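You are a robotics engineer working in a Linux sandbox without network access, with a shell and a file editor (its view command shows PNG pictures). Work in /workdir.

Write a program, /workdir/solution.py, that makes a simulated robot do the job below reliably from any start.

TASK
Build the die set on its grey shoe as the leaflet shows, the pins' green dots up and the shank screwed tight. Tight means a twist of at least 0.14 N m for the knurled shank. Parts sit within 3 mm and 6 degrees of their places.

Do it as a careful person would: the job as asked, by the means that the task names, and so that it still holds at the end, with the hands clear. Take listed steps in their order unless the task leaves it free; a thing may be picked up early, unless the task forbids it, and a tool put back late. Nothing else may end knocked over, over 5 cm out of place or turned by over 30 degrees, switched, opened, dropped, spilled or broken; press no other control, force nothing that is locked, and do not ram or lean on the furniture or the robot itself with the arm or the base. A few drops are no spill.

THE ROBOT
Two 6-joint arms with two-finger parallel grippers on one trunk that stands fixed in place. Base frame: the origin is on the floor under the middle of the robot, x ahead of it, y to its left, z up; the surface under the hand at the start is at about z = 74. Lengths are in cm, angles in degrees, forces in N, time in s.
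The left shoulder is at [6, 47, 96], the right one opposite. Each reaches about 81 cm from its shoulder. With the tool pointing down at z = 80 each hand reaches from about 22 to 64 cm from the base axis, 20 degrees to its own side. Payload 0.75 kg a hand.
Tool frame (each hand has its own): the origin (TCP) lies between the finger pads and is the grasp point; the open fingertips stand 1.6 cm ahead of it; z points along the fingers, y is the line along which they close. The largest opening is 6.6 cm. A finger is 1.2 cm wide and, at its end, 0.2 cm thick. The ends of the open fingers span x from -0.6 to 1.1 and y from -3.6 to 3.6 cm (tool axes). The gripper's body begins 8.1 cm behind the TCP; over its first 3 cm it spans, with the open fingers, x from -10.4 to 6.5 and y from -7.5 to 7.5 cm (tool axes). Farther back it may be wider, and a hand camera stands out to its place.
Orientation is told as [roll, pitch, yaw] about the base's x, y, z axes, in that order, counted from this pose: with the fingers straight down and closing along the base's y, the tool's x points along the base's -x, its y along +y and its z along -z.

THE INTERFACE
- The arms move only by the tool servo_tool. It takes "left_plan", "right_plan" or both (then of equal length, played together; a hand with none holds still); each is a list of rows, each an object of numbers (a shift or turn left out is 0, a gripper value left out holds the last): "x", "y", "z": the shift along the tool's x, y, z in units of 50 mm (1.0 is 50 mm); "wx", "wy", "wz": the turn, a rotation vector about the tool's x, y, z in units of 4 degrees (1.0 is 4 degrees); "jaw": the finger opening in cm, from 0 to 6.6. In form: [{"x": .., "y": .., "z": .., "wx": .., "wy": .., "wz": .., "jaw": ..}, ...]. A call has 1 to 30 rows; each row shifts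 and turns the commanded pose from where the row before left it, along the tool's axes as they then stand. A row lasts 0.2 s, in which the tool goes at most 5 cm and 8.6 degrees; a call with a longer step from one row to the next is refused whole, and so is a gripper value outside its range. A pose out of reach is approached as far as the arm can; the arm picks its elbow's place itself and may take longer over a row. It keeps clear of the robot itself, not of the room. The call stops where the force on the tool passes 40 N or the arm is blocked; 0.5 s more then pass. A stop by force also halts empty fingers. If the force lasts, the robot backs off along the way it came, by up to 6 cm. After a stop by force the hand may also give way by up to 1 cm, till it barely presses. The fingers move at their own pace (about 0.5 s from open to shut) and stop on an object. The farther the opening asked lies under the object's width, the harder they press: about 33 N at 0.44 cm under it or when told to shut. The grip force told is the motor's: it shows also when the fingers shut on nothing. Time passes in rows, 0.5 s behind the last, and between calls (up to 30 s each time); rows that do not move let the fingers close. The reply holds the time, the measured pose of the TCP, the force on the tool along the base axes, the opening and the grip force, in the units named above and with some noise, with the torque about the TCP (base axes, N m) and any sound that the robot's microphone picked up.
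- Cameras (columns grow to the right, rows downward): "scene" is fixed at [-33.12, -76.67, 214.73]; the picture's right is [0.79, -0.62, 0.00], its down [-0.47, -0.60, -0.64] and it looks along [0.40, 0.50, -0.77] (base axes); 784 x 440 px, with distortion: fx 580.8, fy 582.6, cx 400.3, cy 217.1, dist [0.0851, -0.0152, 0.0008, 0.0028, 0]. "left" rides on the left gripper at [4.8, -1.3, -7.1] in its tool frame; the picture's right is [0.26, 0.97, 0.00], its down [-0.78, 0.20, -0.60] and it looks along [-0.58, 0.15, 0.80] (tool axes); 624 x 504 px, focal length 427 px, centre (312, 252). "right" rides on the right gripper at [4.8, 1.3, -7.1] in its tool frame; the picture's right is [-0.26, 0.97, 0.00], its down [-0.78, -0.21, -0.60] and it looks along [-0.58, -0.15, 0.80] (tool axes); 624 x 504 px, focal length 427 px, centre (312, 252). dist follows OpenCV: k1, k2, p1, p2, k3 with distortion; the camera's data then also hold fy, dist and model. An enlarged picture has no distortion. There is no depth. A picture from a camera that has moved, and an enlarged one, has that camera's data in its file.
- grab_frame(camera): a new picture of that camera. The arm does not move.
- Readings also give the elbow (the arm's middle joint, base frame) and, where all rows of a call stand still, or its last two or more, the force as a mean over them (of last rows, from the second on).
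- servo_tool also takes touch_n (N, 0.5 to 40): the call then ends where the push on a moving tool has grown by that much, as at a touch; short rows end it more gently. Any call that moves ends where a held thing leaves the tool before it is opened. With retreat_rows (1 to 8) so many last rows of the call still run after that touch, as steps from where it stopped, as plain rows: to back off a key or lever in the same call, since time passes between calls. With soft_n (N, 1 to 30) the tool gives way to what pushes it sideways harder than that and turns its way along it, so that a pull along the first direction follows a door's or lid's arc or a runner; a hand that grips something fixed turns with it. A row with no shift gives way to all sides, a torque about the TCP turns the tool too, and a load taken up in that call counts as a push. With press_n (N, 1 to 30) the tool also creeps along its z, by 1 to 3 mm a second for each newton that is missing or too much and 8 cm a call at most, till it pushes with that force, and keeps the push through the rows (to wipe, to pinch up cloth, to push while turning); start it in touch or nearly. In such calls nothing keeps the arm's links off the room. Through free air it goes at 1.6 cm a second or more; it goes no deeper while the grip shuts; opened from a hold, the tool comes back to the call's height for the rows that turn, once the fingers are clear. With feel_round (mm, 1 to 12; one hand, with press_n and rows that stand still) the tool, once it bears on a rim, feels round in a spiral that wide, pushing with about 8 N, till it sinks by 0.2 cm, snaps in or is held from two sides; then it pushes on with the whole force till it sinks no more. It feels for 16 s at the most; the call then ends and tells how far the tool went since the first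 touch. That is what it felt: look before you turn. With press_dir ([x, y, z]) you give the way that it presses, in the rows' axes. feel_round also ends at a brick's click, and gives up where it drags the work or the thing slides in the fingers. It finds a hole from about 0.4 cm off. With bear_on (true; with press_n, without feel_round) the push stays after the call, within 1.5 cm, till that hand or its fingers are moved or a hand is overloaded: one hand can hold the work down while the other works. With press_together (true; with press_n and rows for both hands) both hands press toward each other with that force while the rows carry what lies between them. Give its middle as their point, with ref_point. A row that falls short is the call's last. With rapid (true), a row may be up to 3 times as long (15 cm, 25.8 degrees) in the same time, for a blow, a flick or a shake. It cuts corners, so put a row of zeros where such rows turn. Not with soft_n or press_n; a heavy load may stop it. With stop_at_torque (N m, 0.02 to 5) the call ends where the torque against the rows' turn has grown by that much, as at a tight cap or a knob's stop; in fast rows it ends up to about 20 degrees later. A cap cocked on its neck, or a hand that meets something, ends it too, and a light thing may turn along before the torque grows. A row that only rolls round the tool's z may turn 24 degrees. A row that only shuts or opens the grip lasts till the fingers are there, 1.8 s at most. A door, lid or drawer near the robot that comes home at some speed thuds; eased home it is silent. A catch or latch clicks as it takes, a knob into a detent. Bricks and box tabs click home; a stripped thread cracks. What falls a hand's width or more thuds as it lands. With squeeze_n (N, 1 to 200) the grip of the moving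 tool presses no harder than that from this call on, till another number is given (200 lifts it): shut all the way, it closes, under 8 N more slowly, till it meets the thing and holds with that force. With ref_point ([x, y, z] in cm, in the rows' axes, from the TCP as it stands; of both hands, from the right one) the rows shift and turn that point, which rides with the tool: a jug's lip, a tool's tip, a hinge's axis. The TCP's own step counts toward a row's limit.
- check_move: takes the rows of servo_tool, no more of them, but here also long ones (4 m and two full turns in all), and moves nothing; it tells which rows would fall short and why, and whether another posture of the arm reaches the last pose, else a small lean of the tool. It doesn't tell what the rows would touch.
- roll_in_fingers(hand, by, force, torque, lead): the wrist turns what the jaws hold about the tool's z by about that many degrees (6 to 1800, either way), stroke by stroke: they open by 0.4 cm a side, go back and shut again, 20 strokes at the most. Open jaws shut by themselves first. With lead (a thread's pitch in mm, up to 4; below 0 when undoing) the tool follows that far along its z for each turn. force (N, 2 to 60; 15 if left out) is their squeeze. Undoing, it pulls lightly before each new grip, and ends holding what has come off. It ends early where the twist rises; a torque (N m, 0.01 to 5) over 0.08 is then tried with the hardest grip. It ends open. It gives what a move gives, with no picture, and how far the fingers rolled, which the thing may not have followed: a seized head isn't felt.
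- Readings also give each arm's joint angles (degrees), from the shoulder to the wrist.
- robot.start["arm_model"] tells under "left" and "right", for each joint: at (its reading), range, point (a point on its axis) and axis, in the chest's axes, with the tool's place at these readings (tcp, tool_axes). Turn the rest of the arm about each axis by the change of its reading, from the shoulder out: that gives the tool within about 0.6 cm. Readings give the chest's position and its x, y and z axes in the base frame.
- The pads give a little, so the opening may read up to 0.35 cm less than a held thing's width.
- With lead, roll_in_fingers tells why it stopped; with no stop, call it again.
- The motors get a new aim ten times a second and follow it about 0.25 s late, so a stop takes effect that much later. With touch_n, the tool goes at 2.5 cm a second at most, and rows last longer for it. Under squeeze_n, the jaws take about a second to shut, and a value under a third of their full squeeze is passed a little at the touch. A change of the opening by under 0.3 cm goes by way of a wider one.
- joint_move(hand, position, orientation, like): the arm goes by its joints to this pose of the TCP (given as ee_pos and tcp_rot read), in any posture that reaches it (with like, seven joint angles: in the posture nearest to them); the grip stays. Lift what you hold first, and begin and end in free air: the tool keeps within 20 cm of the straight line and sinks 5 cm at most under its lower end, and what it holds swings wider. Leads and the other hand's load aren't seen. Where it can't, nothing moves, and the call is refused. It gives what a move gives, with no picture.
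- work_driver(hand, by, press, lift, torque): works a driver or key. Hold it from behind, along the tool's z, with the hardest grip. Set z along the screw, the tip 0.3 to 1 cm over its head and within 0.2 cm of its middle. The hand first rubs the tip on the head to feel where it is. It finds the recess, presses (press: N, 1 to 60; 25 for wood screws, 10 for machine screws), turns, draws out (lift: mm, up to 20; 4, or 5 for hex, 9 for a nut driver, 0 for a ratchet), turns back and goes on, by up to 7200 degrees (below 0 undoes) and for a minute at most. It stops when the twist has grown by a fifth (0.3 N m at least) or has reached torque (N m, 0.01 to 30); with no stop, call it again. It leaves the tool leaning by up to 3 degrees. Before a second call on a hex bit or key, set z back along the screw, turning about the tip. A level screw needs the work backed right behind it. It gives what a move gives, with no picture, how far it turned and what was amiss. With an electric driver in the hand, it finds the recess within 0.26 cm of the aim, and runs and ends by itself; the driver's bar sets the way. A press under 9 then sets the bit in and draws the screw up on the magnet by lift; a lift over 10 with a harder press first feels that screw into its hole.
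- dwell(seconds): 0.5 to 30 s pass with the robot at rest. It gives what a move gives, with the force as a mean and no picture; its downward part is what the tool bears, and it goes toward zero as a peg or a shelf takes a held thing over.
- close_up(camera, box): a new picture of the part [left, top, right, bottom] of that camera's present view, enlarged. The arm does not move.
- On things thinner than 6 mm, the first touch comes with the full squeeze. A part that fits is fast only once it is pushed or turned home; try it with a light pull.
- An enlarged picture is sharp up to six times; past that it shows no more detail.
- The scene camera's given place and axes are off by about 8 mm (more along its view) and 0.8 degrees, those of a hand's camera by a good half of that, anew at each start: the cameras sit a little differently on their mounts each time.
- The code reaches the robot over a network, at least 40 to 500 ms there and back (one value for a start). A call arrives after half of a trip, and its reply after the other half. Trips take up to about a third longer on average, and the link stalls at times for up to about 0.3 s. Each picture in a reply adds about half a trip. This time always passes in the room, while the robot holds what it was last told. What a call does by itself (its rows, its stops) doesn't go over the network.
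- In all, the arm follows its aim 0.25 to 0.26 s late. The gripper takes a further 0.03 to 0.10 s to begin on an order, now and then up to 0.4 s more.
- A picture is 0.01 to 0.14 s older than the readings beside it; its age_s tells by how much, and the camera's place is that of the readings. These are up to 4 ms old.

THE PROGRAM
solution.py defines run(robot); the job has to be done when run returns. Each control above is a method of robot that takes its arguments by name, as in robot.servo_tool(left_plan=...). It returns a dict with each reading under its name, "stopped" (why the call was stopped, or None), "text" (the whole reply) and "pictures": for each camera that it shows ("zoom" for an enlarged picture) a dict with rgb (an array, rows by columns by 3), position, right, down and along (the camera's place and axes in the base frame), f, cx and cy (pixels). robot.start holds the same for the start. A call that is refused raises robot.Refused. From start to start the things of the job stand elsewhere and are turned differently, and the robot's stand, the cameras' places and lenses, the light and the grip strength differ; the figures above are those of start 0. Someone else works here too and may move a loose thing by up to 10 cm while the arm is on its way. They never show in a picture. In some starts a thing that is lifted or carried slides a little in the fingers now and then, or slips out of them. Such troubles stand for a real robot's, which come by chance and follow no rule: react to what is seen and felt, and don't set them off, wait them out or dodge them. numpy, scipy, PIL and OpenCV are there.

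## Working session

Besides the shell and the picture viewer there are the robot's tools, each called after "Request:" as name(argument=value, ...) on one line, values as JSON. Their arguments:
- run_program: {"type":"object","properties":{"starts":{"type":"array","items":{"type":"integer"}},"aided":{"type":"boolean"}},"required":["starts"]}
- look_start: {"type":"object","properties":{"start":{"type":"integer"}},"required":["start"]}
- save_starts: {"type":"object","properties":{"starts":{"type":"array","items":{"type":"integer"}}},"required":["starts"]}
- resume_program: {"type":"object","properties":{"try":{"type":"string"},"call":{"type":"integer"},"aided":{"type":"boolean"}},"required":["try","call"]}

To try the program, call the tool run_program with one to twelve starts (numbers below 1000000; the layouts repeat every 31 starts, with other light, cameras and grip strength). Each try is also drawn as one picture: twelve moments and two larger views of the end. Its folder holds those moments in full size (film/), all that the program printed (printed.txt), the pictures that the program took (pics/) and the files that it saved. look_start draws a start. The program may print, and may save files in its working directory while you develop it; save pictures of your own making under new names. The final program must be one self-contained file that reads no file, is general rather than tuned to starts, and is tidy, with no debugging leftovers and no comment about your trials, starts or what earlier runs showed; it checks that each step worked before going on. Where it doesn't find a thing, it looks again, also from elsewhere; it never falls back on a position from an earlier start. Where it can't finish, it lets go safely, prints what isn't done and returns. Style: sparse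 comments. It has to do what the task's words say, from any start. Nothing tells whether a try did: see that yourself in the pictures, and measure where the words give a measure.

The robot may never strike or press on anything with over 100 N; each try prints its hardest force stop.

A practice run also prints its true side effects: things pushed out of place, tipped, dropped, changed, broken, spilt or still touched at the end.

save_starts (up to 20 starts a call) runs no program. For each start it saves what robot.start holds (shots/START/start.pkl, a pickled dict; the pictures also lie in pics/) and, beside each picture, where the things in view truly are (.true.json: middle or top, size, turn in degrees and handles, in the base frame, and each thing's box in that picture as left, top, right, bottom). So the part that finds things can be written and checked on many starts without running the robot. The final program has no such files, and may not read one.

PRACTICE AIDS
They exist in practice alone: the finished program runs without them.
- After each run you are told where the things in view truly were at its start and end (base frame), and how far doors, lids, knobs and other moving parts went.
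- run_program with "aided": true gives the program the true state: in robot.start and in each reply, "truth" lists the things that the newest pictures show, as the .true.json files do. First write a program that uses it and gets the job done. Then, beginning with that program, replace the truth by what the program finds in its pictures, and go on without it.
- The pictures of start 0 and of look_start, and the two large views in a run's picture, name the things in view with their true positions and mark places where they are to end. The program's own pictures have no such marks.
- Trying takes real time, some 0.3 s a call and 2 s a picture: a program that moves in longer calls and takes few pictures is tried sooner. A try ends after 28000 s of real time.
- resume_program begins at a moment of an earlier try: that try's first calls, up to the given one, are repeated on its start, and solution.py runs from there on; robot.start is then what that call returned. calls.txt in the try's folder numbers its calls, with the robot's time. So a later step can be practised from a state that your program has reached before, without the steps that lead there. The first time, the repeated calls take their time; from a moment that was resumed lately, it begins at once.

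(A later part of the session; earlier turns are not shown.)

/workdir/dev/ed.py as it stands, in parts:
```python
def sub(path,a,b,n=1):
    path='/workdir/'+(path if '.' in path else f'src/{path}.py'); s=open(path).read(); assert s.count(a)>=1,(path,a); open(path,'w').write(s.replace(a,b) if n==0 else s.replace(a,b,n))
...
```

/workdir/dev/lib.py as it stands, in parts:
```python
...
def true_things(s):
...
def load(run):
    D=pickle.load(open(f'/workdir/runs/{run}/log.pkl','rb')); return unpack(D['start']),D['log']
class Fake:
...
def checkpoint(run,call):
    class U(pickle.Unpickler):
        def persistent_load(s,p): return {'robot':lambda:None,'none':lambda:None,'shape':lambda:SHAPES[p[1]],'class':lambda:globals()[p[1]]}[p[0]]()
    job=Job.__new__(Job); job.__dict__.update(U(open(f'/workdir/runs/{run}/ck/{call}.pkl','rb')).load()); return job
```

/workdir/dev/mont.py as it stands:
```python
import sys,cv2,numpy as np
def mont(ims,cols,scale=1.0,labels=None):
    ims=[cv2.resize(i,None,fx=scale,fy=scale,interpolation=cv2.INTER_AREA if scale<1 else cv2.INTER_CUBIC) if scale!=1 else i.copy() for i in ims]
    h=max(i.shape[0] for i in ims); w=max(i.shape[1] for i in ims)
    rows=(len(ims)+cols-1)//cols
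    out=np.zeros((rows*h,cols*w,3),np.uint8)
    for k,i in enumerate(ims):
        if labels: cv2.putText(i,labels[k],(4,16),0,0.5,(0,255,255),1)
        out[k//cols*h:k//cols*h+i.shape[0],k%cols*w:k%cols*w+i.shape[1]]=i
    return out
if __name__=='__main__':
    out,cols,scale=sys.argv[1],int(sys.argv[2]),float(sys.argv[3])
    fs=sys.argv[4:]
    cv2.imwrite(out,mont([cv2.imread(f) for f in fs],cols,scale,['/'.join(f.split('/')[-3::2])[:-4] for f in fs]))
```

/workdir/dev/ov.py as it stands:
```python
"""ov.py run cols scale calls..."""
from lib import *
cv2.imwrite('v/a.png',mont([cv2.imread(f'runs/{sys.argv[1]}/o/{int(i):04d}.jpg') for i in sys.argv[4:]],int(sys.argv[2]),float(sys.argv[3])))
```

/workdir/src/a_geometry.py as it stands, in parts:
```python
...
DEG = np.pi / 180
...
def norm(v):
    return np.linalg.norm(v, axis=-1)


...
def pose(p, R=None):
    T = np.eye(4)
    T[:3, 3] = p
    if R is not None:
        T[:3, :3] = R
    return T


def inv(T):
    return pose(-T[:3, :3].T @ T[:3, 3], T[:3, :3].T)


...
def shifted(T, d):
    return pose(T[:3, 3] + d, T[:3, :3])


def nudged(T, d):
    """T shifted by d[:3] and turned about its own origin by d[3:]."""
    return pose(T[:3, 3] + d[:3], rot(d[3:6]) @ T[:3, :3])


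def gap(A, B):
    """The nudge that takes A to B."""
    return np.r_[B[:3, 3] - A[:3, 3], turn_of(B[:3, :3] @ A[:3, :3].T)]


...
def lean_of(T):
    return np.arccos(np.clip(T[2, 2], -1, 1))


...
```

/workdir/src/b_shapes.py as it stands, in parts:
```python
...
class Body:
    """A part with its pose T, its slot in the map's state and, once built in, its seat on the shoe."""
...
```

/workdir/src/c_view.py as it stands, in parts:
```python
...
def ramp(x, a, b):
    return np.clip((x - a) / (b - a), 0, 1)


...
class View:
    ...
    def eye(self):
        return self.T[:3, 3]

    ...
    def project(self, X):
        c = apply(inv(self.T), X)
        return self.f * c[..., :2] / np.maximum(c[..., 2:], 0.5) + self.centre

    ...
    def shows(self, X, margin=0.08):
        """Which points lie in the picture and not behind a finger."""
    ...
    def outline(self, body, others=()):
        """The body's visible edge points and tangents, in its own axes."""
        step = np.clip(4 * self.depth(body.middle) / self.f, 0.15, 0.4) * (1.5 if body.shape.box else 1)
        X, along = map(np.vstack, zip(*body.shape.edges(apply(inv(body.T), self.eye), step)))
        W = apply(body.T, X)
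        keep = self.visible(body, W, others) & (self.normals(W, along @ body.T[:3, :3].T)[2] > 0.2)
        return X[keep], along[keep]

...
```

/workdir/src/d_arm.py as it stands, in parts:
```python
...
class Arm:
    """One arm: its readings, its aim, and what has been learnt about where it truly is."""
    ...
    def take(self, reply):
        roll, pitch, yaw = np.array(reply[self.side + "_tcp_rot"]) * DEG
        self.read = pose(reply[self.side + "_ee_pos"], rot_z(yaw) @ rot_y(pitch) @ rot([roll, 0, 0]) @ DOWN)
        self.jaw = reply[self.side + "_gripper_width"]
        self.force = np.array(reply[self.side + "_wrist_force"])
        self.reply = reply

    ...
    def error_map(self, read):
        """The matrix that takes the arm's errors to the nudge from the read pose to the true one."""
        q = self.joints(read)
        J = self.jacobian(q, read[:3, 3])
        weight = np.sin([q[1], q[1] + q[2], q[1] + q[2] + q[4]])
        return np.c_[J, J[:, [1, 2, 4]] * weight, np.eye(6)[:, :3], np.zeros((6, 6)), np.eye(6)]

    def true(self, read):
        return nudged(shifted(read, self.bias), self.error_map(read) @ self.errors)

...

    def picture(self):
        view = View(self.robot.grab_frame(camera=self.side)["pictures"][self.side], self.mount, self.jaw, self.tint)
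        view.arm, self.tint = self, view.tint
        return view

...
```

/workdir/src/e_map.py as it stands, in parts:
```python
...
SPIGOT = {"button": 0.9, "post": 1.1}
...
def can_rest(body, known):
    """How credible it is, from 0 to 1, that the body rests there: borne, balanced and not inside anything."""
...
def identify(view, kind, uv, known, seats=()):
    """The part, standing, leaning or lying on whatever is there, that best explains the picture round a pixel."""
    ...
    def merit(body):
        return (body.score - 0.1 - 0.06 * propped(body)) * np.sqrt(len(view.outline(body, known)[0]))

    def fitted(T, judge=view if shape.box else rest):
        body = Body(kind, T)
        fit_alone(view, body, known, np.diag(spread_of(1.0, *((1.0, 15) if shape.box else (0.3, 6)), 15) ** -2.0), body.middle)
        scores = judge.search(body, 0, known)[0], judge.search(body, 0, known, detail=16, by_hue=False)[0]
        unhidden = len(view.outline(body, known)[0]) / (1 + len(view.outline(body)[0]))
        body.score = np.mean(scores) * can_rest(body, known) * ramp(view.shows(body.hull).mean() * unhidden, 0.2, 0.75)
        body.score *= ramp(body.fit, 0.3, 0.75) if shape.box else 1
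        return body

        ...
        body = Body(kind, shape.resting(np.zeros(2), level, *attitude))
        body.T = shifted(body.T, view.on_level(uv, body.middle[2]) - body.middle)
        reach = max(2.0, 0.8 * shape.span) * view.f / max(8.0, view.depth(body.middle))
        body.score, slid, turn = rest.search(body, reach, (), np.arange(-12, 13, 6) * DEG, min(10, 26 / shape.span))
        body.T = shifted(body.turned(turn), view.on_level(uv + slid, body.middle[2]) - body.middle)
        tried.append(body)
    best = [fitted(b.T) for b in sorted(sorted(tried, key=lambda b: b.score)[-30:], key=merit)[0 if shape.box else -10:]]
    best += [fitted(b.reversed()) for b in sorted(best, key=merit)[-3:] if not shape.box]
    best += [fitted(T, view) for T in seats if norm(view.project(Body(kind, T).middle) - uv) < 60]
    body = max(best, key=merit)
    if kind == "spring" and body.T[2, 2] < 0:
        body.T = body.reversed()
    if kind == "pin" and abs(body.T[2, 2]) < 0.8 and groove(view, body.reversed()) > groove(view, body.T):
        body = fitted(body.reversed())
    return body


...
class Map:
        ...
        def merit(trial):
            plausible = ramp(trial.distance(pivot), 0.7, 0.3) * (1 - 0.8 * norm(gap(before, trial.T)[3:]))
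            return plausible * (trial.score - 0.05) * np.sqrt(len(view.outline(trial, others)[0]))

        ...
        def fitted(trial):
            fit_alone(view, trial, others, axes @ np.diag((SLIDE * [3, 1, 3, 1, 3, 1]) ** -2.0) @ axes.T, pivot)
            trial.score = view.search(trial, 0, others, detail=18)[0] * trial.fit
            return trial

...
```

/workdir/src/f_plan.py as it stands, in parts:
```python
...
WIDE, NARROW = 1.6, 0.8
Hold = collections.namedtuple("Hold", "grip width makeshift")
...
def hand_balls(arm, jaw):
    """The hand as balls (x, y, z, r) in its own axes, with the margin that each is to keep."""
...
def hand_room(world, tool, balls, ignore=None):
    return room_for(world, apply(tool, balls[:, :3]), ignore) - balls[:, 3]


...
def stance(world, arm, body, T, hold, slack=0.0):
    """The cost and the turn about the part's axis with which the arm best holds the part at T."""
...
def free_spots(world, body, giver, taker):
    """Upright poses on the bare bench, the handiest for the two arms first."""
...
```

```bash
cd /workdir; python3 - <<'E'
import sys; sys.path.insert(0,'dev')
from lib import *
start,log=load('030_start178')
n=0
for i,(name,k,rep) in enumerate(log):
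    if name=='grab_frame':
        print(i,[x for x in rep], rep['text'][:400]); p=rep['pictures'][k['camera']]; print({a:b for a,b in p.items() if a!='rgb'}); n+=1
        if n>1: break
# residual distribution
for r in sorted(glob.glob('runs/030*'))+sorted(glob.glob('runs/029*')):
    start,log=load(os.path.basename(r))
    for side in ('left',):
        arm=Arm(Fake(start),side); A=[];B=[];idx=[]
        for i,(name,k,rep) in enumerate(log):
            if side+'_ee_pos' in rep: arm.take(rep)
            if name=='grab_frame' and k['camera']==side:
                p=rep['pictures'][side]
                A.append(np.c_[arm.read[:3,:3],np.eye(3)]); B.append(np.array(p['position'])-arm.read[:3,3]); idx.append(i)
        x=np.linalg.lstsq(np.vstack(A),np.concatenate(B),rcond=None)[0]
        e=(np.vstack(A)@x-np.concatenate(B)).reshape(-1,3)
        print(r,e.std(0),abs(e).max(0))
E
python3 - <<'E'
import sys; sys.path.insert(0,'/workdir/dev')
from lib import *
for s in range(40):
    st=pickle.load(open(f'/workdir/shots/{s}/start.pkl','rb'))
    print(s,[Arm(Fake(st),h).bias.round(2) for h in ('left','right')])
E
```

```text
2 ['stopped', 'text', 'taken', 'truth', 'pictures'] taken
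{'position': array([ 23.3 ,  41.26, 112.06]), 'right': array([0.011, 0.999, 0.051]), 'down': array([ 0.927, -0.029,  0.373]), 'along': array([ 0.375,  0.043, -0.926]), 'f': 427.2, 'cx': 312.0, 'cy': 252.0, 'age_s': 0.038}
4 ['stopped', 'text', 'taken', 'truth', 'pictures'] taken
{'position': array([ 38.35,  37.98, 112.05]), 'right': array([0.013, 0.998, 0.067]), 'down': array([ 0.925, -0.037,  0.378]), 'along': array([ 0.38 ,  0.057, -0.923]), 'f': 427.2, 'cx': 312.0, 'cy': 252.0, 'age_s': 0.018}
runs/030_start177 [0.018 0.02  0.028] [0.057 0.065 0.134]
runs/030_start178 [0.018 0.018 0.027] [0.061 0.06  0.183]
runs/030_start180 [0.019 0.017 0.022] [0.091 0.047 0.098]
runs/030_start182 [0.02  0.019 0.03 ] [0.063 0.05  0.137]
runs/030_start183 [0.017 0.017 0.023] [0.052 0.046 0.076]
runs/030_start184 [0.017 0.017 0.018] [0.046 0.048 0.043]
runs/030_start185 [0.017 0.019 0.023] [0.037 0.044 0.08 ]
runs/029_start155 [0.019 0.017 0.021] [0.043 0.068 0.121]
runs/029_start157 [0.021 0.019 0.027] [0.088 0.054 0.092]
runs/029_start160 [0.015 0.017 0.02 ] [0.042 0.042 0.094]
runs/029_start161 [0.018 0.017 0.022] [0.066 0.068 0.075]
runs/029_start168 [0.019 0.018 0.027] [0.082 0.066 0.089]
runs/029_start175 [0.021 0.017 0.022] [0.067 0.074 0.089]
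runs/029_start176 [0.017 0.017 0.028] [0.044 0.045 0.112]
0 [array([0.07, 0.01, 0.06]), array([-0.02, -0.01, -0.08])]
1 [array([-0.05, -0.08,  0.11]), array([ 0.03,  0.02, -0.11])]
2 [array([0.06, 0.02, 0.11]), array([-0.04,  0.  , -0.11])]
3 [array([0.02, 0.08, 0.12]), array([-0.03, -0.05, -0.09])]
4 [array([ 0.05, -0.08,  0.09]), array([-0.02,  0.05, -0.07])]
5 [array([-0.03, -0.03,  0.05]), array([ 0.03, -0.  , -0.04])]
6 [array([-0.04,  0.06,  0.11]), array([ 0.01, -0.05, -0.12])]
7 [array([-0.1 , -0.03,  0.08]), array([ 0.05,  0.  , -0.11])]
8 [array([-0.02, -0.12,  0.09]), array([ 0.02,  0.08, -0.1 ])]
9 [array([-0.03,  0.03,  0.07]), array([ 0.03,  0.01, -0.09])]
10 [array([0.08, 0.02, 0.07]), array([-0.05, -0.  , -0.08])]
11 [array([ 0.01, -0.1 ,  0.08]), array([ 0.01,  0.05, -0.09])]
12 [array([-0.04, -0.06,  0.07]), array([ 0.04,  0.03, -0.08])]
13 [array([0.1 , 0.02, 0.11]), array([-0.05, -0.02, -0.11])]
14 [array([0.03, 0.05, 0.11]), array([-0.01, -0.  , -0.13])]
15 [array([-0.04, -0.05,  0.06]), array([ 0.07,  0.07, -0.08])]
16 [array([ 0.05, -0.09,  0.07]), array([ 0.  ,  0.05, -0.11])]
17 [array([0.09, 0.03, 0.11]), array([-0.04, -0.02, -0.09])]
18 [array([-0.05,  0.05,  0.1 ]), array([ 0.01, -0.03, -0.08])]
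19 [array([-0.04,  0.1 ,  0.08]), array([ 0.01, -0.05, -0.13])]
20 [array([-0.05,  0.09,  0.09]), array([ 0.04, -0.03, -0.1 ])]
21 [array([-0.04,  0.03,  0.08]), array([ 0.01, -0.01, -0.11])]
22 [array([ 0.03, -0.08,  0.09]), array([ 0.  ,  0.07, -0.09])]
23 [array([0.01, 0.06, 0.07]), array([ 0.  ,  0.  , -0.07])]
24 [array([0.03, 0.03, 0.08]), array([-0.03, -0.01, -0.07])]
25 [array([-0.07, -0.01,  0.1 ]), array([ 0.04, -0.01, -0.07])]
26 [array([-0.09,  0.02,  0.1 ]), array([ 0.04, -0.01, -0.1 ])]
27 [array([-0.05, -0.02,  0.08]), array([ 0.04,  0.01, -0.06])]
28 [array([0.  , 0.06, 0.12]), array([-0.01, -0.01, -0.11])]
29 [array([-0.05, -0.04,  0.1 ]), array([ 0.05, -0.02, -0.09])]
30 [array([-0.07, -0.1 ,  0.1 ]), array([ 0.06, -0.01, -0.14])]
31 [array([-0.06,  0.02,  0.11]), array([ 0.05, -0.02, -0.12])]
32 [array([-0.05, -0.06,  0.09]), array([ 0.02,  0.02, -0.1 ])]
33 [array([-0.1 ,  0.05,  0.09]), array([ 0.04, -0.02, -0.1 ])]
34 [array([-0.04,  0.04,  0.08]), array([-0.03, -0.03, -0.08])]
35 [array([-0.01,  0.07,  0.09]), array([-0.01, -0.02, -0.14])]
36 [array([ 0.06, -0.1 ,  0.08]), array([-0.01,  0.06, -0.08])]
37 [array([-0.05, -0.01,  0.05]), array([ 0.03, -0.03, -0.09])]
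38 [array([-0.09,  0.04,  0.1 ]), array([ 0.05, -0.  , -0.09])]
39 [array([-0.08, -0.  ,  0.09]), array([ 0.03, -0.03, -0.09])]
```

```bash
cd /workdir; grep -n "bias\|\.told" src/*.py dev/*.py | cut -c1-170; cat dev/ed.py; cat dev/shots.py; grep -n "TROUBLE\|=====" runs/030_start178/dbg.txt | tail -22 | cut -c1-160; ls runs/030_start178/ck
```

```text
src/c_view.py:30:        self.told = pose(picture["position"], u @ v)
src/c_view.py:31:        self.T, self.mount, self.jaw = self.told, mount, jaw
src/d_arm.py:32:        self.nominal = pose([4.81, -1.26 * self.sign, -7.09], self.read[:3, :3].T @ first.told[:3, :3])
src/d_arm.py:33:        self.bias = (first.told @ inv(self.nominal))[:3, 3] - self.read[:3, 3]
src/d_arm.py:34:        self.tint, self.looked_from = first.tint, first.told
src/d_arm.py:77:        return nudged(shifted(read, self.bias), self.error_map(read) @ self.errors)
src/d_arm.py:208:        read = shifted(view.told @ inv(self.nominal), -self.bias)
src/e_map.py:457:        moved = gap(arm.looked_from, view.told)
src/e_map.py:459:        arm.looked_from = view.told
dev/posefit.py:40:        out.append(dict(s=s,i=i,h=l['h'],T=v.T,told=v.told,H=H,found=[B.index(b) for b in found],q=[b.q for b in found],tag=l['tag']))
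dev/told.py:14:                d=gap(arm.read,shifted(told@inv(arm.nominal),-arm.bias)); res.append(d)
dev/told.py:18:        print(os.path.basename(r),side[0],'bias',arm.bias.round(2),'med',(np.median(res,0)*[1,1,1,57,57,57]).round(2),'fit',x.round(2),'rms',round(float(np
def sub(path,a,b,n=1):
    path='/workdir/'+(path if '.' in path else f'src/{path}.py'); s=open(path).read(); assert s.count(a)>=1,(path,a); open(path,'w').write(s.replace(a,b) if n==0 else s.replace(a,b,n))
def between(path,a,b,new):
    path='/workdir/'+(path if '.' in path else f'src/{path}.py'); s=open(path).read(); i=s.index(a); j=s.index(b,i) if b else len(s); open(path,'w').write(s[:i]+new+s[j:])
from lib import *
import re
def shots(runs=('021_start104','021_start105','021_start106','021_start107')):
    out=[]
    for run in runs:
        D=pickle.load(open(f'/workdir/runs/{run}/log.pkl','rb')); cur=None
        for l in open(f'/workdir/runs/{run}/dbg.txt'):
            m=re.match(r'\[(\d+)\] SHOT (\w+) (\[.*\]) (\S+) (\S+)',l)
            if not m: continue
            i=int(m[1]); c=eval(m[3])
            if cur is None or cur['c']!=c: cur=dict(run=run,kind=m[2],c=c,tilt=float(m[4]),yaw=float(m[5]),views=[]); out.append(cur)
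            if i in D['views'] and not any(v.n==i for v in cur['views']): cur['views'].append(view_of(D,i))
    return [o for o in out if o['views']]
def view_of(D,i):
    side,T,mount,jaw,tint,bodies,leaf=D['views'][i]
    v=View(unpack(D['log'][i-1][2])['pictures'][side],mount,jaw,tint); v.T=T; v.n=i; v.bodies=[Body(k,T) for k,T in bodies]; v.leaf=leaf
    return v
if __name__=='__main__':
    ims=[]
    for s in shots():
        for v in s['views'][1:]:
            uv=v.project(np.array(s['c'])); r=int(5.5*v.f/v.depth(np.array(s['c'])))*(2 if s['kind']=='plate' else 1)
            im=cv2.getRectSubPix(np.clip(v.rgb,0,255).astype(np.uint8),(2*r,2*r),tuple(map(float,uv)))[...,::-1]
            im=cv2.resize(im,(200,200)); cv2.putText(im,f"{s['run'][-3:]}/{v.n} {s['kind']}",(2,12),0,.45,(0,255,255),1); ims.append(im)
    cv2.imwrite('v/a.png',mont(ims,8,1)); print(len(ims))
289:[572] ===== spring left 4  0.0 [55.65 41.89] 0 -> [46.9   4.02 76.48] 0 5
329:[649] ===== spring left 0  0.0 [35.27 10.39] 0 -> [47.   15.2  76.49] 0 1
358:[699] ===== bush left 4  0.0 [33.62  3.2 ] 0 -> [46.87  4.   78.68] 0 5
361:[706] TROUBLE the bush is not where it was
367:[712] ===== bush left 4  0.0 [36.66 10.91] 0 -> [46.88  4.01 78.68] 0 5
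394:[769] ===== bush left 0  0.0 [44.51 36.55] 0 -> [46.97 15.2  78.69] 0 1
425:[823] ===== plate right 0  0.0 [ 49.58 -26.52] 0 -> [33.  0. 74.] 0 15
436:[847] ===== plate left 0  0.0 [32.81 -0.13] 0 -> [46.86  9.59 79.23] 0 6
513:[1007] TROUBLE the plate does not go in
535:[1030] ===== plate left -4  0.0 [47.2  25.96] 9 -> [46.89  9.58 79.23] 0 19
601:[1201] TROUBLE the plate does not go in
610:[1214] ===== plate left 0  0.0 [47.2  25.92] 0 -> [46.82  9.54 79.23] 0 9
677:[1384] TROUBLE the plate does not go in
700:[1408] ===== plate left -4  0.0 [47.37 26.13] 9 -> [46.84  9.55 79.23] 0 19
774:[1564] TROUBLE the plate does not go in
775:[1564] TROUBLE there is no room to put the plate down
776:[1564] TROUBLE there is no room to put the plate down
777:[1564] TROUBLE there is no room to put the plate down
778:[1564] TROUBLE there is no room to put the plate down
779:[1564] TROUBLE there is no room to put the plate down
780:[1564] TROUBLE there is no room to put the plate down
781:[1564] TROUBLE there is no room to put the plate down
1007.pkl
1201.pkl
123.pkl
1384.pkl
154.pkl
1564.pkl
182.pkl
265.pkl
36.pkl
367.pkl
480.pkl
552.pkl
649.pkl
699.pkl
706.pkl
769.pkl
823.pkl
847.pkl
93.pkl
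```

```bash
cd /workdir; sed -n '510,536p;676,701p;760,775p' runs/030_start178/dbg.txt | cut -c1-170; python3 - <<'E'
import sys; sys.path.insert(0,'dev')
from lib import *
job=checkpoint('030_start178',1564); arm=job.arms[0]; body=arm.held
print(arm.wary,arm.jaw,arm.grip, lean_of(arm.grip)/DEG)
hold=Hold(arm.grip,arm.jaw,False); body.T=arm.tool@arm.grip
spots=free_spots(job.world,body,arm,arm); print(len(spots))
for T in spots[:4]:
    tool=T@inv(arm.grip)
    print(T[:2,3],stance(job.world,arm,body,T,hold),stance(job.world,arm,body,T,hold,1.5)[0],hand_room(job.world,tool,hand_balls(arm,arm.jaw+NARROW),body).min())
E
```

```text
[1003]   sink 2.0 None [ 0.13 -0.    1.23] [-0.29  0.11] 0.5
[1004] PIC left 0.3s plate:0.77/0.93 shank:0.83/0.86 pin:0.87/0.97 post:0.93/0.93 | absent []
[1004]  home 7 1.2617898578926372 0.7982166449247577 0.5 ([47.0, 10.8, 81.8], [80.7, 83.0], 0, 90.0)
[1007] TROUBLE the plate does not go in
[1010] PIC left 0.1s plate:0.63/0.88 | absent []
[1014]  slide? 2.32 9.06
[1014]  SLID plate [ 0.    0.01  0.1  -8.62  0.23  0.07] 0.99
[1014] PIC left 0.1s plate:0.77/0.89 | absent []
[1015]   sink 0 0.0 [0.24 0.19 0.22] [-0.25 -0.49] 18.9
[1016]   sink 0 0.0 [0.23 0.19 0.11] [-0.06 -0.51] 20.4
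[1017]   sink 2.0 None [0.22 0.18 0.1 ] [-0.06 -0.51] 20.2
[1018]  slide? 1.51 1.23
[1018] PIC left 0.1s  | absent []
[1018]  home 0 0.09945006057009209 0.7191138931820644 20.2 ([47.0, 26.8, 76.4], [74.0, 78.8], 9, -90.0)
[1022] PIC left 0.2s plate:0.49/0.37 | absent []
[1024] PIC left 0.9s plate:0.85/0.52 bush:0.81/0.76 shoe:0.72/0.61 | absent []
[1026]  strained 0.1 [('shoe', 0.56, 0.26)]
[1026]  strained 0.3 [('shoe', 0.57, 0.27)]
[1026] PIC left 0.5s spring:0.88/0.52 bush:0.91/0.32 shoe:0.58/0.38 | absent []
[1026]  examine plate [47.08 26.1  76.66] 9.367350113043837 1.1830124855041504 ([47.0, 26.9, 76.4], [74.0, 78.8], 9, -90.0)
[1028] PIC left 0.6s shoe:0.60/0.71 spring:0.90/0.89 spring:0.92/0.59 bush:0.79/0.74 bush:0.75/0.72 shank:0.84/0.94 pin:0.82/0.82 pin:0.63/0.87 post:0.92/0.65 button:0.72
[1028]  examine plate [47.3  25.98 75.74] 12.120555518621853 0.6430141348621988 ([47.0, 26.9, 76.4], [74.0, 78.8], 9, -90.0)
[1030]  strained 0.1 [('shoe', 0.58, 0.49)]
[1030] PIC left 0.3s bush:0.74/0.90 shoe:0.62/0.65 | absent []
[1030]  examine plate [47.2  25.96 76.34] 9.0397809690375 1.247506856918335 ([47.0, 26.9, 76.4], [74.0, 78.8], 9, -90.0)
[1030] ===== plate left -4  0.0 [47.2  25.96] 9 -> [46.89  9.58 79.23] 0 19
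[1032] PIC left 0.7s shoe:0.84/0.96 plate:0.87/0.88 spring:0.88/0.88 spring:0.76/0.66 bush:0.82/0.62 bush:0.71/0.75 shank:0.83/0.85 pin:0.67/0.74 pin:0.78/1.00 post:0.91/
[1381]   sink 3 None [0.14 0.04 1.25] [0.18 0.33] 7.7
[1384] TROUBLE the plate does not go in
[1387] PIC left 0.1s plate:0.63/0.86 | absent []
[1390]  slide? 2.89 8.93
[1390]  SLID plate [ 0.01  0.    0.08 -8.65  0.11  0.26] 0.98
[1390] PIC left 0.1s plate:0.78/0.90 | absent []
[1391]   sink 0 0.0 [0.21 0.21 0.42] [-0.21 -0.76] 18.4
[1392]   sink 0 0.0 [0.23 0.22 0.21] [-0.   -0.67] 20.4
[1393]   sink 0 0.0 [0.22 0.23 0.2 ] [-0.   -0.67] 21.1
[1394]   sink 2.5 0.0 [0.22 0.21 0.2 ] [-0.09 -0.57] 18.8
[1395]   sink 2.0 None [0.22 0.21 0.2 ] [-0.09 -0.57] 19.6
[1396]  slide? 1.68 1.79
[1396] PIC left 0.1s  | absent []
[1396]  home 0 0.19370406415633568 0.26665821905785514 19.6 ([47.3, 27.0, 76.4], [74.0, 78.8], 9, 90.0)
[1400] PIC left 0.1s plate:0.49/0.36 | absent []
[1402] PIC left 0.7s bush:0.85/0.88 shoe:0.70/0.70 | absent []
[1404]  strained 0.1 [('shoe', 0.6, 0.26)]
[1404]  strained 0.3 [('shoe', 0.63, 0.47)]
[1404] PIC left 0.6s spring:0.94/0.64 bush:0.90/0.53 shoe:0.64/0.46 | absent []
[1404]  examine plate [47.46 26.1  76.4 ] 8.773505261025825 1.2061351140340169 ([47.3, 27.0, 76.4], [74.0, 78.8], 9, 90.0)
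[1406] PIC left 0.6s shoe:0.51/0.71 spring:0.87/0.83 spring:0.91/1.00 bush:0.75/0.79 bush:0.76/0.77 shank:0.91/0.98 pin:0.76/0.82 pin:0.65/0.83 button:0.67/0.75 | absent 
[1406]  examine plate [47.63 26.08 75.49] 12.36739622992784 0.6546956349075242 ([47.3, 27.0, 76.4], [74.0, 78.8], 9, 90.0)
[1408] PIC left 0.2s shoe:0.57/0.63 | absent []
[1408]  examine plate [47.37 26.13 76.37] 9.108048157754778 1.2432163556416829 ([47.3, 27.0, 76.4], [74.0, 78.8], 9, 90.0)
[1408] ===== plate left -4  0.0 [47.37 26.13] 9 -> [46.84  9.55 79.23] 0 19
[1410] PIC left 0.6s shoe:0.84/0.94 plate:0.88/0.81 spring:0.89/0.88 spring:0.85/0.68 bush:0.81/0.65 bush:0.73/0.76 shank:0.83/0.89 pin:0.67/0.78 pin:0.77/0.96 post:0.92/
[1531]   sink 1.5 None [-0.13  0.02  2.25] [0.52 0.38] 6.1
[1542]  entry [0.02 0.16 1.91] [-0.32 -0.03] -2.4
[1543]   sink 0 None [-0.13  0.12  1.43] [0.02 0.33] 0.2
[1544]   sink 1.5 None [-0.11  0.13  1.41] [-0.2   0.16] 10.8
[1545]   sink 3 None [-0.11  0.13  1.39] [-0.21  0.06] 11.0
[1550]  slide? 0.45 8.6
[1550]  SLID plate [-0.   -0.08  0.88 -0.11 -0.11 -0.01] 0.86
[1550] PIC left 0.3s plate:0.63/0.89 shank:0.77/0.90 post:0.84/0.90 | absent []
[1552]  entry [0.16 0.06 2.8 ] [0.24 0.06] -2.9
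[1553]   sink 0 None [ 0.   -0.14  1.98] [0.79 0.6 ] 0.0
[1558]  entry [ 0.14 -0.01  1.75] [ 0.02 -0.12] -5.3
[1559]   sink 0 None [ 0.11 -0.06  1.49] [ 0.12 -0.03] -0.7
[1560]   sink 1.5 None [ 0.09 -0.08  1.29] [0.23 0.06] 7.0
[1561]   sink 3 None [ 0.09 -0.07  1.29] [0.23 0.06] 6.6
[1564] TROUBLE the plate does not go in
[1564] TROUBLE there is no room to put the plate down
0.0 4.96 [[-0.991  0.005  0.137 -0.12 ]
 [ 0.004  1.    -0.006  0.026]
 [-0.137 -0.005 -0.991  0.951]
 [ 0.     0.     0.     1.   ]] 172.1203502734642
1087
[47. 26.] (inf, None) inf -0.7492633022182986
[45. 26.] (inf, None) inf -0.7492633022182986
[49. 26.] (inf, None) inf -0.7492633022182986
[43. 26.] (inf, None) inf -0.7492633022182986
```

```bash
cd /workdir/dev; python3 - <<'E'
from ed import *
sub('d_arm','''        self.bias = (first.told @ inv(self.nominal))[:3, 3] - self.read[:3, 3]
        self.tint, self.looked_from = first.tint, first.told
''','''        self.tint, self.pairs = first.tint, []
        self.looked_from = self.reading_at(first)
''')
sub('d_arm','nudged(shifted(read, self.bias), self.error_map','nudged(read, self.error_map')
sub('d_arm','''    def picture(self):
''','''    def reading_at(self, view):
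        """The read pose for a picture, by how the camera's told place has gone with the readings so far."""
        R, eye = view.told[:3, :3] @ self.nominal[:3, :3].T, view.told[:3, 3]
        self.pairs.append(np.c_[R, np.eye(3), eye - self.read[:3, 3]])
        rows = np.vstack(self.pairs)
        return pose(eye - rows[-3:, :6] @ np.linalg.lstsq(rows[:, :6], rows[:, 6], rcond=None)[0], R)

    def picture(self):
''')
sub('d_arm','view.arm, self.tint = self, view.tint','view.arm, view.read, self.tint = self, self.reading_at(view), view.tint')
sub('d_arm','''        read = shifted(view.told @ inv(self.nominal), -self.bias)
        tool, J = self.true(read), self.error_map(read)
''','''        tool, J = self.true(view.read), self.error_map(view.read)
''')
sub('e_map','gap(arm.looked_from, view.told)','gap(arm.looked_from, view.read)')
sub('e_map','arm.looked_from = view.told','arm.looked_from = view.read')
sub('c_view','self.T, self.mount, self.jaw = self.told, mount, jaw','self.T, self.mount, self.jaw, self.arm, self.read = self.told, mount, jaw, None, None')
sub('e_map','''        unhidden = len(view.outline(body, known)[0]) / (1 + len(view.outline(body)[0]))
        body.score = np.mean(scores) * can_rest(body, known) * ramp(view.shows(body.hull).mean() * unhidden, 0.2, 0.75)
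''','''        body.score = np.mean(scores) * can_rest(body, known) * ramp(view.shows(body.hull).mean(), 0.3, 0.8)
''')
sub('e_map','''    best += [fitted(T, view) for T in seats if norm(view.project(Body(kind, T).middle) - uv) < 60]
    body = max(best, key=merit)
''','''    seated = [fitted(T, view) for T in seats if norm(view.project(Body(kind, T).middle) - uv) < 60]
    body = max(best + seated, key=lambda b: merit(b) * (1.3 if b in seated else 1))
''')
E
cd ..; cat dev/t_ex.py; grep -n "examine\|TROUBLE\|=====" runs/030_start180/dbg.txt | cut -c1-170 | head -30;  grep -n "^\[3[0-9]\]\|^\[4[0-9]\]" runs/030_start180/dbg.txt | cut -c1-170 | head
```

```text
"""t_ex.py runglob [max per run]: re-identifies the logged examine views"""
from lib import *
import re
ims=[]
for run in sorted(sum((glob.glob(f'/workdir/runs/{g}') for g in sys.argv[1].split(',')),[])):
    D=pickle.load(open(run+'/log.pkl','rb')); n=collections.Counter(); out=[]
    for l in open(run+'/dbg.txt'):
        m=re.search(r'\[(\d+)\]  examine (\w+) \[(.*?)\] (\S+) (\S+) \(\[(.*?)\], \[.*?\], (\S+),',l)
        if not m or m[2] not in os.environ.get('K',m[2]): continue
        call,kind=int(m[1]),m[2]; n[kind]+=1
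        if n[kind]>int((sys.argv+[4])[2]): continue
        side,T,mount,jaw,tint,bodies,leaf=D['views'][call]
        v=View(unpack(D['log'][call-1][2])['pictures'][side],mount,jaw,tint); v.T=T; known=[Body(*b) for b in bodies]
        p=np.array(m[3].split(),float); t=np.array(m[6].split(','),float); t0=time.time()
        b=identify(v,kind,v.project(p),known)
        out.append(f"{kind}{call} q{float(m[5]):.2f}>{quality(b):.2f} e{norm(b.middle-t):.1f} t{lean_of(b.T)/DEG:.0f}/{m[7]} {time.time()-t0:.0f}s")
        im=draw(v,[b],1,known); uv=v.project(b.middle); r=int(5*v.f/v.depth(p))*(2 if kind=='plate' else 1)
        im=cv2.resize(cv2.getRectSubPix(im,(2*r,2*r),tuple(map(float,uv))),(200,200),interpolation=cv2.INTER_AREA)
        cv2.putText(im,f"{call} q{quality(b):.2f}",(2,12),0,.42,(0,255,255),1); ims.append(im)
    if out: print(run[-12:],' | '.join(out))
cv2.imwrite('/workdir/v/a.png',mont(ims,8,1))
31:[36] ===== button left 0  0.0 [31.45 -0.43] 0 -> [41.83 15.23 75.59] 0 0
33:[39] TROUBLE the button is not where it was
36:[43]  examine button [30.91 -0.14 79.24] 20.55639550579218 0.6335622072219849 ([31.5, -0.2, 78.1], [77.1, 79.1], 0, -93.0)
38:[45]  examine button [31.42 -0.2  79.24] 59.211663789672066 0.8085422430719649 ([31.5, -0.2, 78.1], [77.1, 79.1], 0, -93.0)
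40:[47]  examine button [30.86 -0.1  79.35] 24.418342010652044 0.8364042213984899 ([31.5, -0.2, 78.1], [77.1, 79.1], 0, -93.0)
42:[49]  examine button [30.98 -0.74 79.27] 21.26319330270937 0.7503934417452132 ([31.5, -0.2, 78.1], [77.1, 79.1], 0, -93.0)
44:[51]  examine button [31.74 -0.09 79.39] 22.776276915121326 0.7106699688094004 ([31.5, -0.2, 78.1], [77.1, 79.1], 0, -93.0)
45:[51] ===== button left -12  0.0 [31.74 -0.09] 23 -> [41.8  15.24 75.59] 0 17
48:[55] TROUBLE the button is not where it was
51:[59]  examine button [30.92 -0.02 79.36] 21.66463706120615 0.6423794797488622 ([31.5, -0.2, 78.1], [77.1, 79.1], 0, -93.0)
53:[61]  examine button [31.45 -0.17 79.28] 60.79045917921888 0.7889393823487418 ([31.5, -0.2, 78.1], [77.1, 79.1], 0, -93.0)
55:[63]  examine button [30.91 -0.11 79.41] 23.38342697525716 0.8250058548791068 ([31.5, -0.2, 78.1], [77.1, 79.1], 0, -93.0)
57:[65]  examine button [30.96 -0.43 79.32] 24.32989410873005 0.8270626408713205 ([31.5, -0.2, 78.1], [77.1, 79.1], 0, -93.0)
59:[67]  examine button [31.63  0.29 78.91] 4.055860427299084 0.6657246819564275 ([31.5, -0.2, 78.1], [77.1, 79.1], 0, -93.0)
61:[69]  examine button [30.82 -0.18 79.37] 24.279225901437925 0.6982942777020591 ([31.5, -0.2, 78.1], [77.1, 79.1], 0, -93.0)
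62:[69] ===== button left -12  0.0 [30.82 -0.18] 24 -> [41.84 15.22 75.58] 0 17
65:[73] TROUBLE the button is not where it was
68:[77]  examine button [30.94 -0.06 79.26] 22.290958622268757 0.6423020788601467 ([31.5, -0.2, 78.1], [77.1, 79.1], 0, -93.0)
70:[79]  examine button [31.4  -0.21 79.23] 60.14160797164873 0.8187541791370937 ([31.5, -0.2, 78.1], [77.1, 79.1], 0, -93.0)
72:[81]  examine button [31.15  0.13 79.37] 21.6128095263508 0.7987907954624721 ([31.5, -0.2, 78.1], [77.1, 79.1], 0, -93.0)
74:[83]  examine button [30.98 -0.41 79.25] 24.785157138143305 0.8313969203404018 ([31.5, -0.2, 78.1], [77.1, 79.1], 0, -93.0)
75:[83] ===== button left 12  0.0 [30.98 -0.41] 25 -> [41.81 15.21 75.58] 0 24
78:[98] TROUBLE the fingers did not close on the button
81:[102]  examine button [30.83 -0.59 79.4 ] 22.531328877816236 0.6191191928727287 ([31.6, -0.3, 78.1], [77.1, 79.1], 0, -93.0)
83:[104]  examine button [31.32 -0.07 78.94] 5.982173983744127 0.7591196894645691 ([31.6, -0.3, 78.1], [77.1, 79.1], 0, -93.0)
85:[106]  examine button [31.3  -0.37 79.2 ] 62.57667872861692 0.7179210867200579 ([31.6, -0.3, 78.1], [77.1, 79.1], 0, -93.0)
87:[108]  examine button [31.05 -0.81 79.22] 21.343244766820156 0.8058052403586252 ([31.6, -0.3, 78.1], [77.1, 79.1], 0, -93.0)
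89:[110]  examine button [31.64  0.08 78.81] 2.746246500164976 0.6663821211883001 ([31.6, -0.3, 78.1], [77.1, 79.1], 0, -93.0)
91:[112]  examine button [30.81 -0.22 79.37] 24.051374976902473 0.6349158925669535 ([31.6, -0.3, 78.1], [77.1, 79.1], 0, -93.0)
93:[114]  examine button [31.31  0.08 79.42] 23.808762987020405 0.8283933145659311 ([31.6, -0.3, 78.1], [77.1, 79.1], 0, -93.0)
28:[31] PIC left 0.6s bush:0.86/0.74 bush:0.83/0.83 | absent []
29:[34] PIC right 0.5s plate:0.78/0.91 holder:0.91/0.99 post:0.93/0.83 | absent []
30:[36] PIC right 1.6s shoe:0.88/0.84 holder:0.94/0.98 plate:0.84/0.89 spring:0.93/0.96 spring:0.88/0.97 shank:0.71/0.85 post:0.92/0.83 button:0.88/0.89 | absent []
31:[36] ===== button left 0  0.0 [31.45 -0.43] 0 -> [41.83 15.23 75.59] 0 0
32:[39] PIC left 0.6s holder:0.71/0.93 plate:0.76/0.96 button:0.48/0.41 shoe:0.78/0.96 | absent []
33:[39] TROUBLE the button is not where it was
34:[41] PIC left 0.9s holder:0.85/0.97 plate:0.78/0.91 shoe:0.84/0.87 post:0.92/0.61 button:0.80/0.92 | absent []
35:[43] PIC left 0.3s plate:0.74/0.86 holder:0.88/0.99 shoe:0.93/0.98 punch:0.57/0.71 | absent []
36:[43]  examine button [30.91 -0.14 79.24] 20.55639550579218 0.6335622072219849 ([31.5, -0.2, 78.1], [77.1, 79.1], 0, -93.0)
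37:[45] PIC left 0.2s holder:0.82/0.97 post:0.93/0.65 plate:0.81/0.84 | absent []
```

```bash
cd /workdir/dev; python3 - <<'E'
from ed import *
sub('dev/t_ex.py','b=identify(v,kind,v.project(p),known)',"b=identify(v,kind,v.project(p),known,[h.T@pose([x,0,4-SPIGOT[kind]]) for h in known if h.kind=='holder' for x in (-6,6) if kind in SPIGOT])")
E
cd ..; python3 dev/t_ex.py 030_start180 16; cp v/a.png v/b.png; python3 dev/ov.py 030_start180 3 0.65 39 43 45; python3 - <<'E'
import cv2,numpy as np
a=cv2.imread('/workdir/v/a.png');b=cv2.imread('/workdir/v/b.png');w=max(a.shape[1],b.shape[1])
cv2.imwrite('/workdir/v/a.png',np.vstack([np.pad(x,((0,0),(0,w-x.shape[1]),(0,0))) for x in (a,b)]))
E
```

```text
030_start180 button43 q0.63>0.57 e1.1 t6/0 3s | button45 q0.81>0.81 e1.1 t59/0 4s | button47 q0.84>0.85 e1.4 t25/0 4s | button49 q0.75>0.75 e1.4 t24/0 3s | button51 q0.71>0.74 e1.3 t21/0 3s | button59 q0.64>0.64 e1.4 t22/0 4s | button61 q0.79>0.80 e1.2 t61/0 4s | button63 q0.83>0.83 e1.3 t24/0 4s | button65 q0.83>0.82 e1.3 t24/0 3s | button67 q0.67>0.66 e0.9 t4/0 3s | button69 q0.70>0.65 e3.3 t72/0 3s | button77 q0.64>0.64 e1.3 t22/0 3s | button79 q0.82>0.76 e0.8 t6/0 4s | button81 q0.80>0.82 e1.4 t21/0 3s | button83 q0.83>0.80 e1.4 t20/0 3s | button102 q0.62>0.61 e1.3 t20/0 3s
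```

View /workdir/v/a.png

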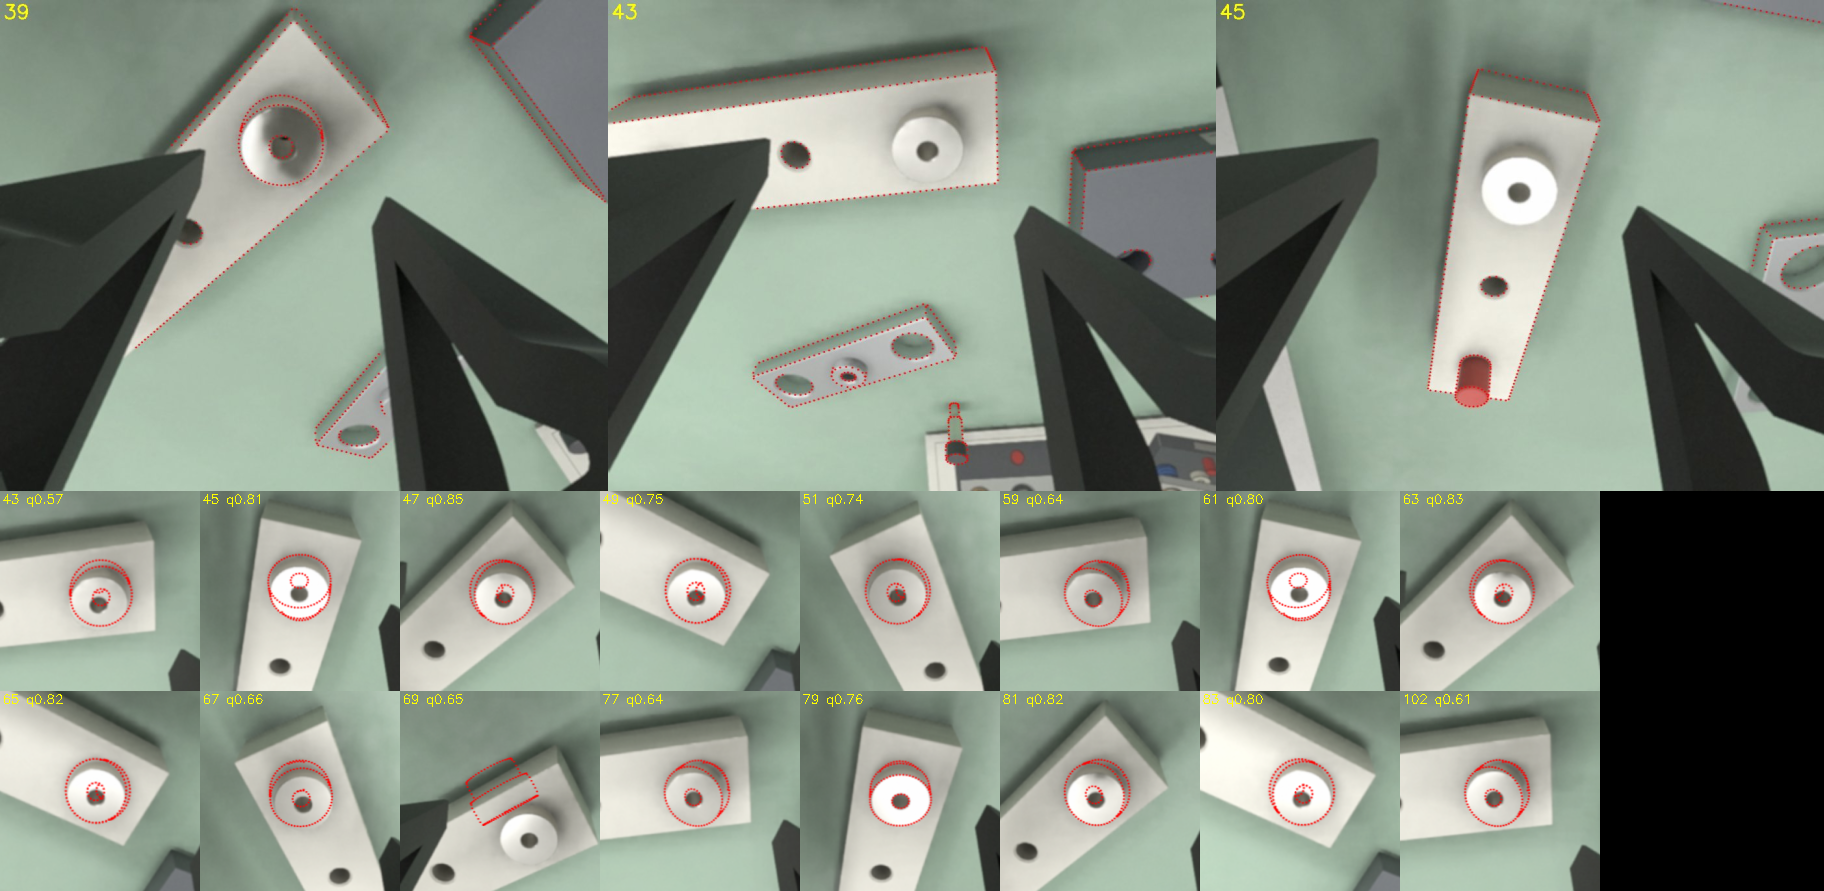

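```bash
cd /workdir/dev; python3 - <<'E'
from ed import *
sub('e_map','''    def fitted(T, judge=view if shape.box else rest):
        body = Body(kind, T)
''','''    def fitted(T, in_seat=False):
        body, judge = Body(kind, T), view if shape.box or in_seat else rest
''')
sub('e_map','''        body.score = np.mean(scores) * can_rest(body, known) * ramp(view.shows(body.hull).mean(), 0.3, 0.8)
''','''        credible = ramp(norm(gap(T, body.T)[:3]), 1.2, 0.6) if in_seat else can_rest(body, known)
        body.score = np.mean(scores) * credible * ramp(view.shows(body.hull).mean(), 0.3, 0.8)
''')
sub('e_map','fitted(T, view) for T in seats','fitted(T, True) for T in seats')
E
cd ..; python3 dev/t_ex.py 030_start180 12; python3 - <<'E'
import sys; sys.path.insert(0,'/workdir/dev')
from lib import *
for s in (180,178,0,1):
    print([(t['name'],t['centre'],t['foot_top_z'],t.get('tilt')) for t in true_things(s) if 'punch' in t['name']])
E
```

```text
030_start180 button43 q0.63>1.08 e0.3 t1/0 4s | button45 q0.81>1.09 e0.3 t1/0 3s | button47 q0.84>1.13 e0.3 t1/0 4s | button49 q0.75>1.10 e0.2 t1/0 3s | button51 q0.71>0.90 e0.2 t1/0 3s | button59 q0.64>0.95 e0.3 t1/0 3s | button61 q0.79>1.07 e0.3 t1/0 3s | button63 q0.83>1.11 e0.3 t1/0 4s | button65 q0.83>1.17 e0.2 t1/0 3s | button67 q0.67>0.91 e0.2 t1/0 3s | button69 q0.70>1.02 e0.3 t1/0 4s | button77 q0.64>0.90 e0.3 t1/0 3s
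[('round punch', [58.8, -2.4, 76.4], [74.0, 78.9], 0), ('punch holder', [31.2, -6.2, 76.0], [74.0, 78.0], 0)]
[('round punch', [32.2, 15.9, 76.4], [74.0, 78.9], 0), ('punch holder', [28.7, -14.1, 76.0], [74.0, 78.0], 0)]
[('round punch', [51.2, -6.5, 76.4], [74.0, 78.9], 0), ('punch holder', [30.2, -14.9, 76.0], [74.0, 78.0], 0)]
[('round punch', [42.5, -13.1, 76.4], [74.0, 78.9], 0), ('punch holder', [36.1, -12.0, 76.0], [74.0, 78.0], 0)]
```

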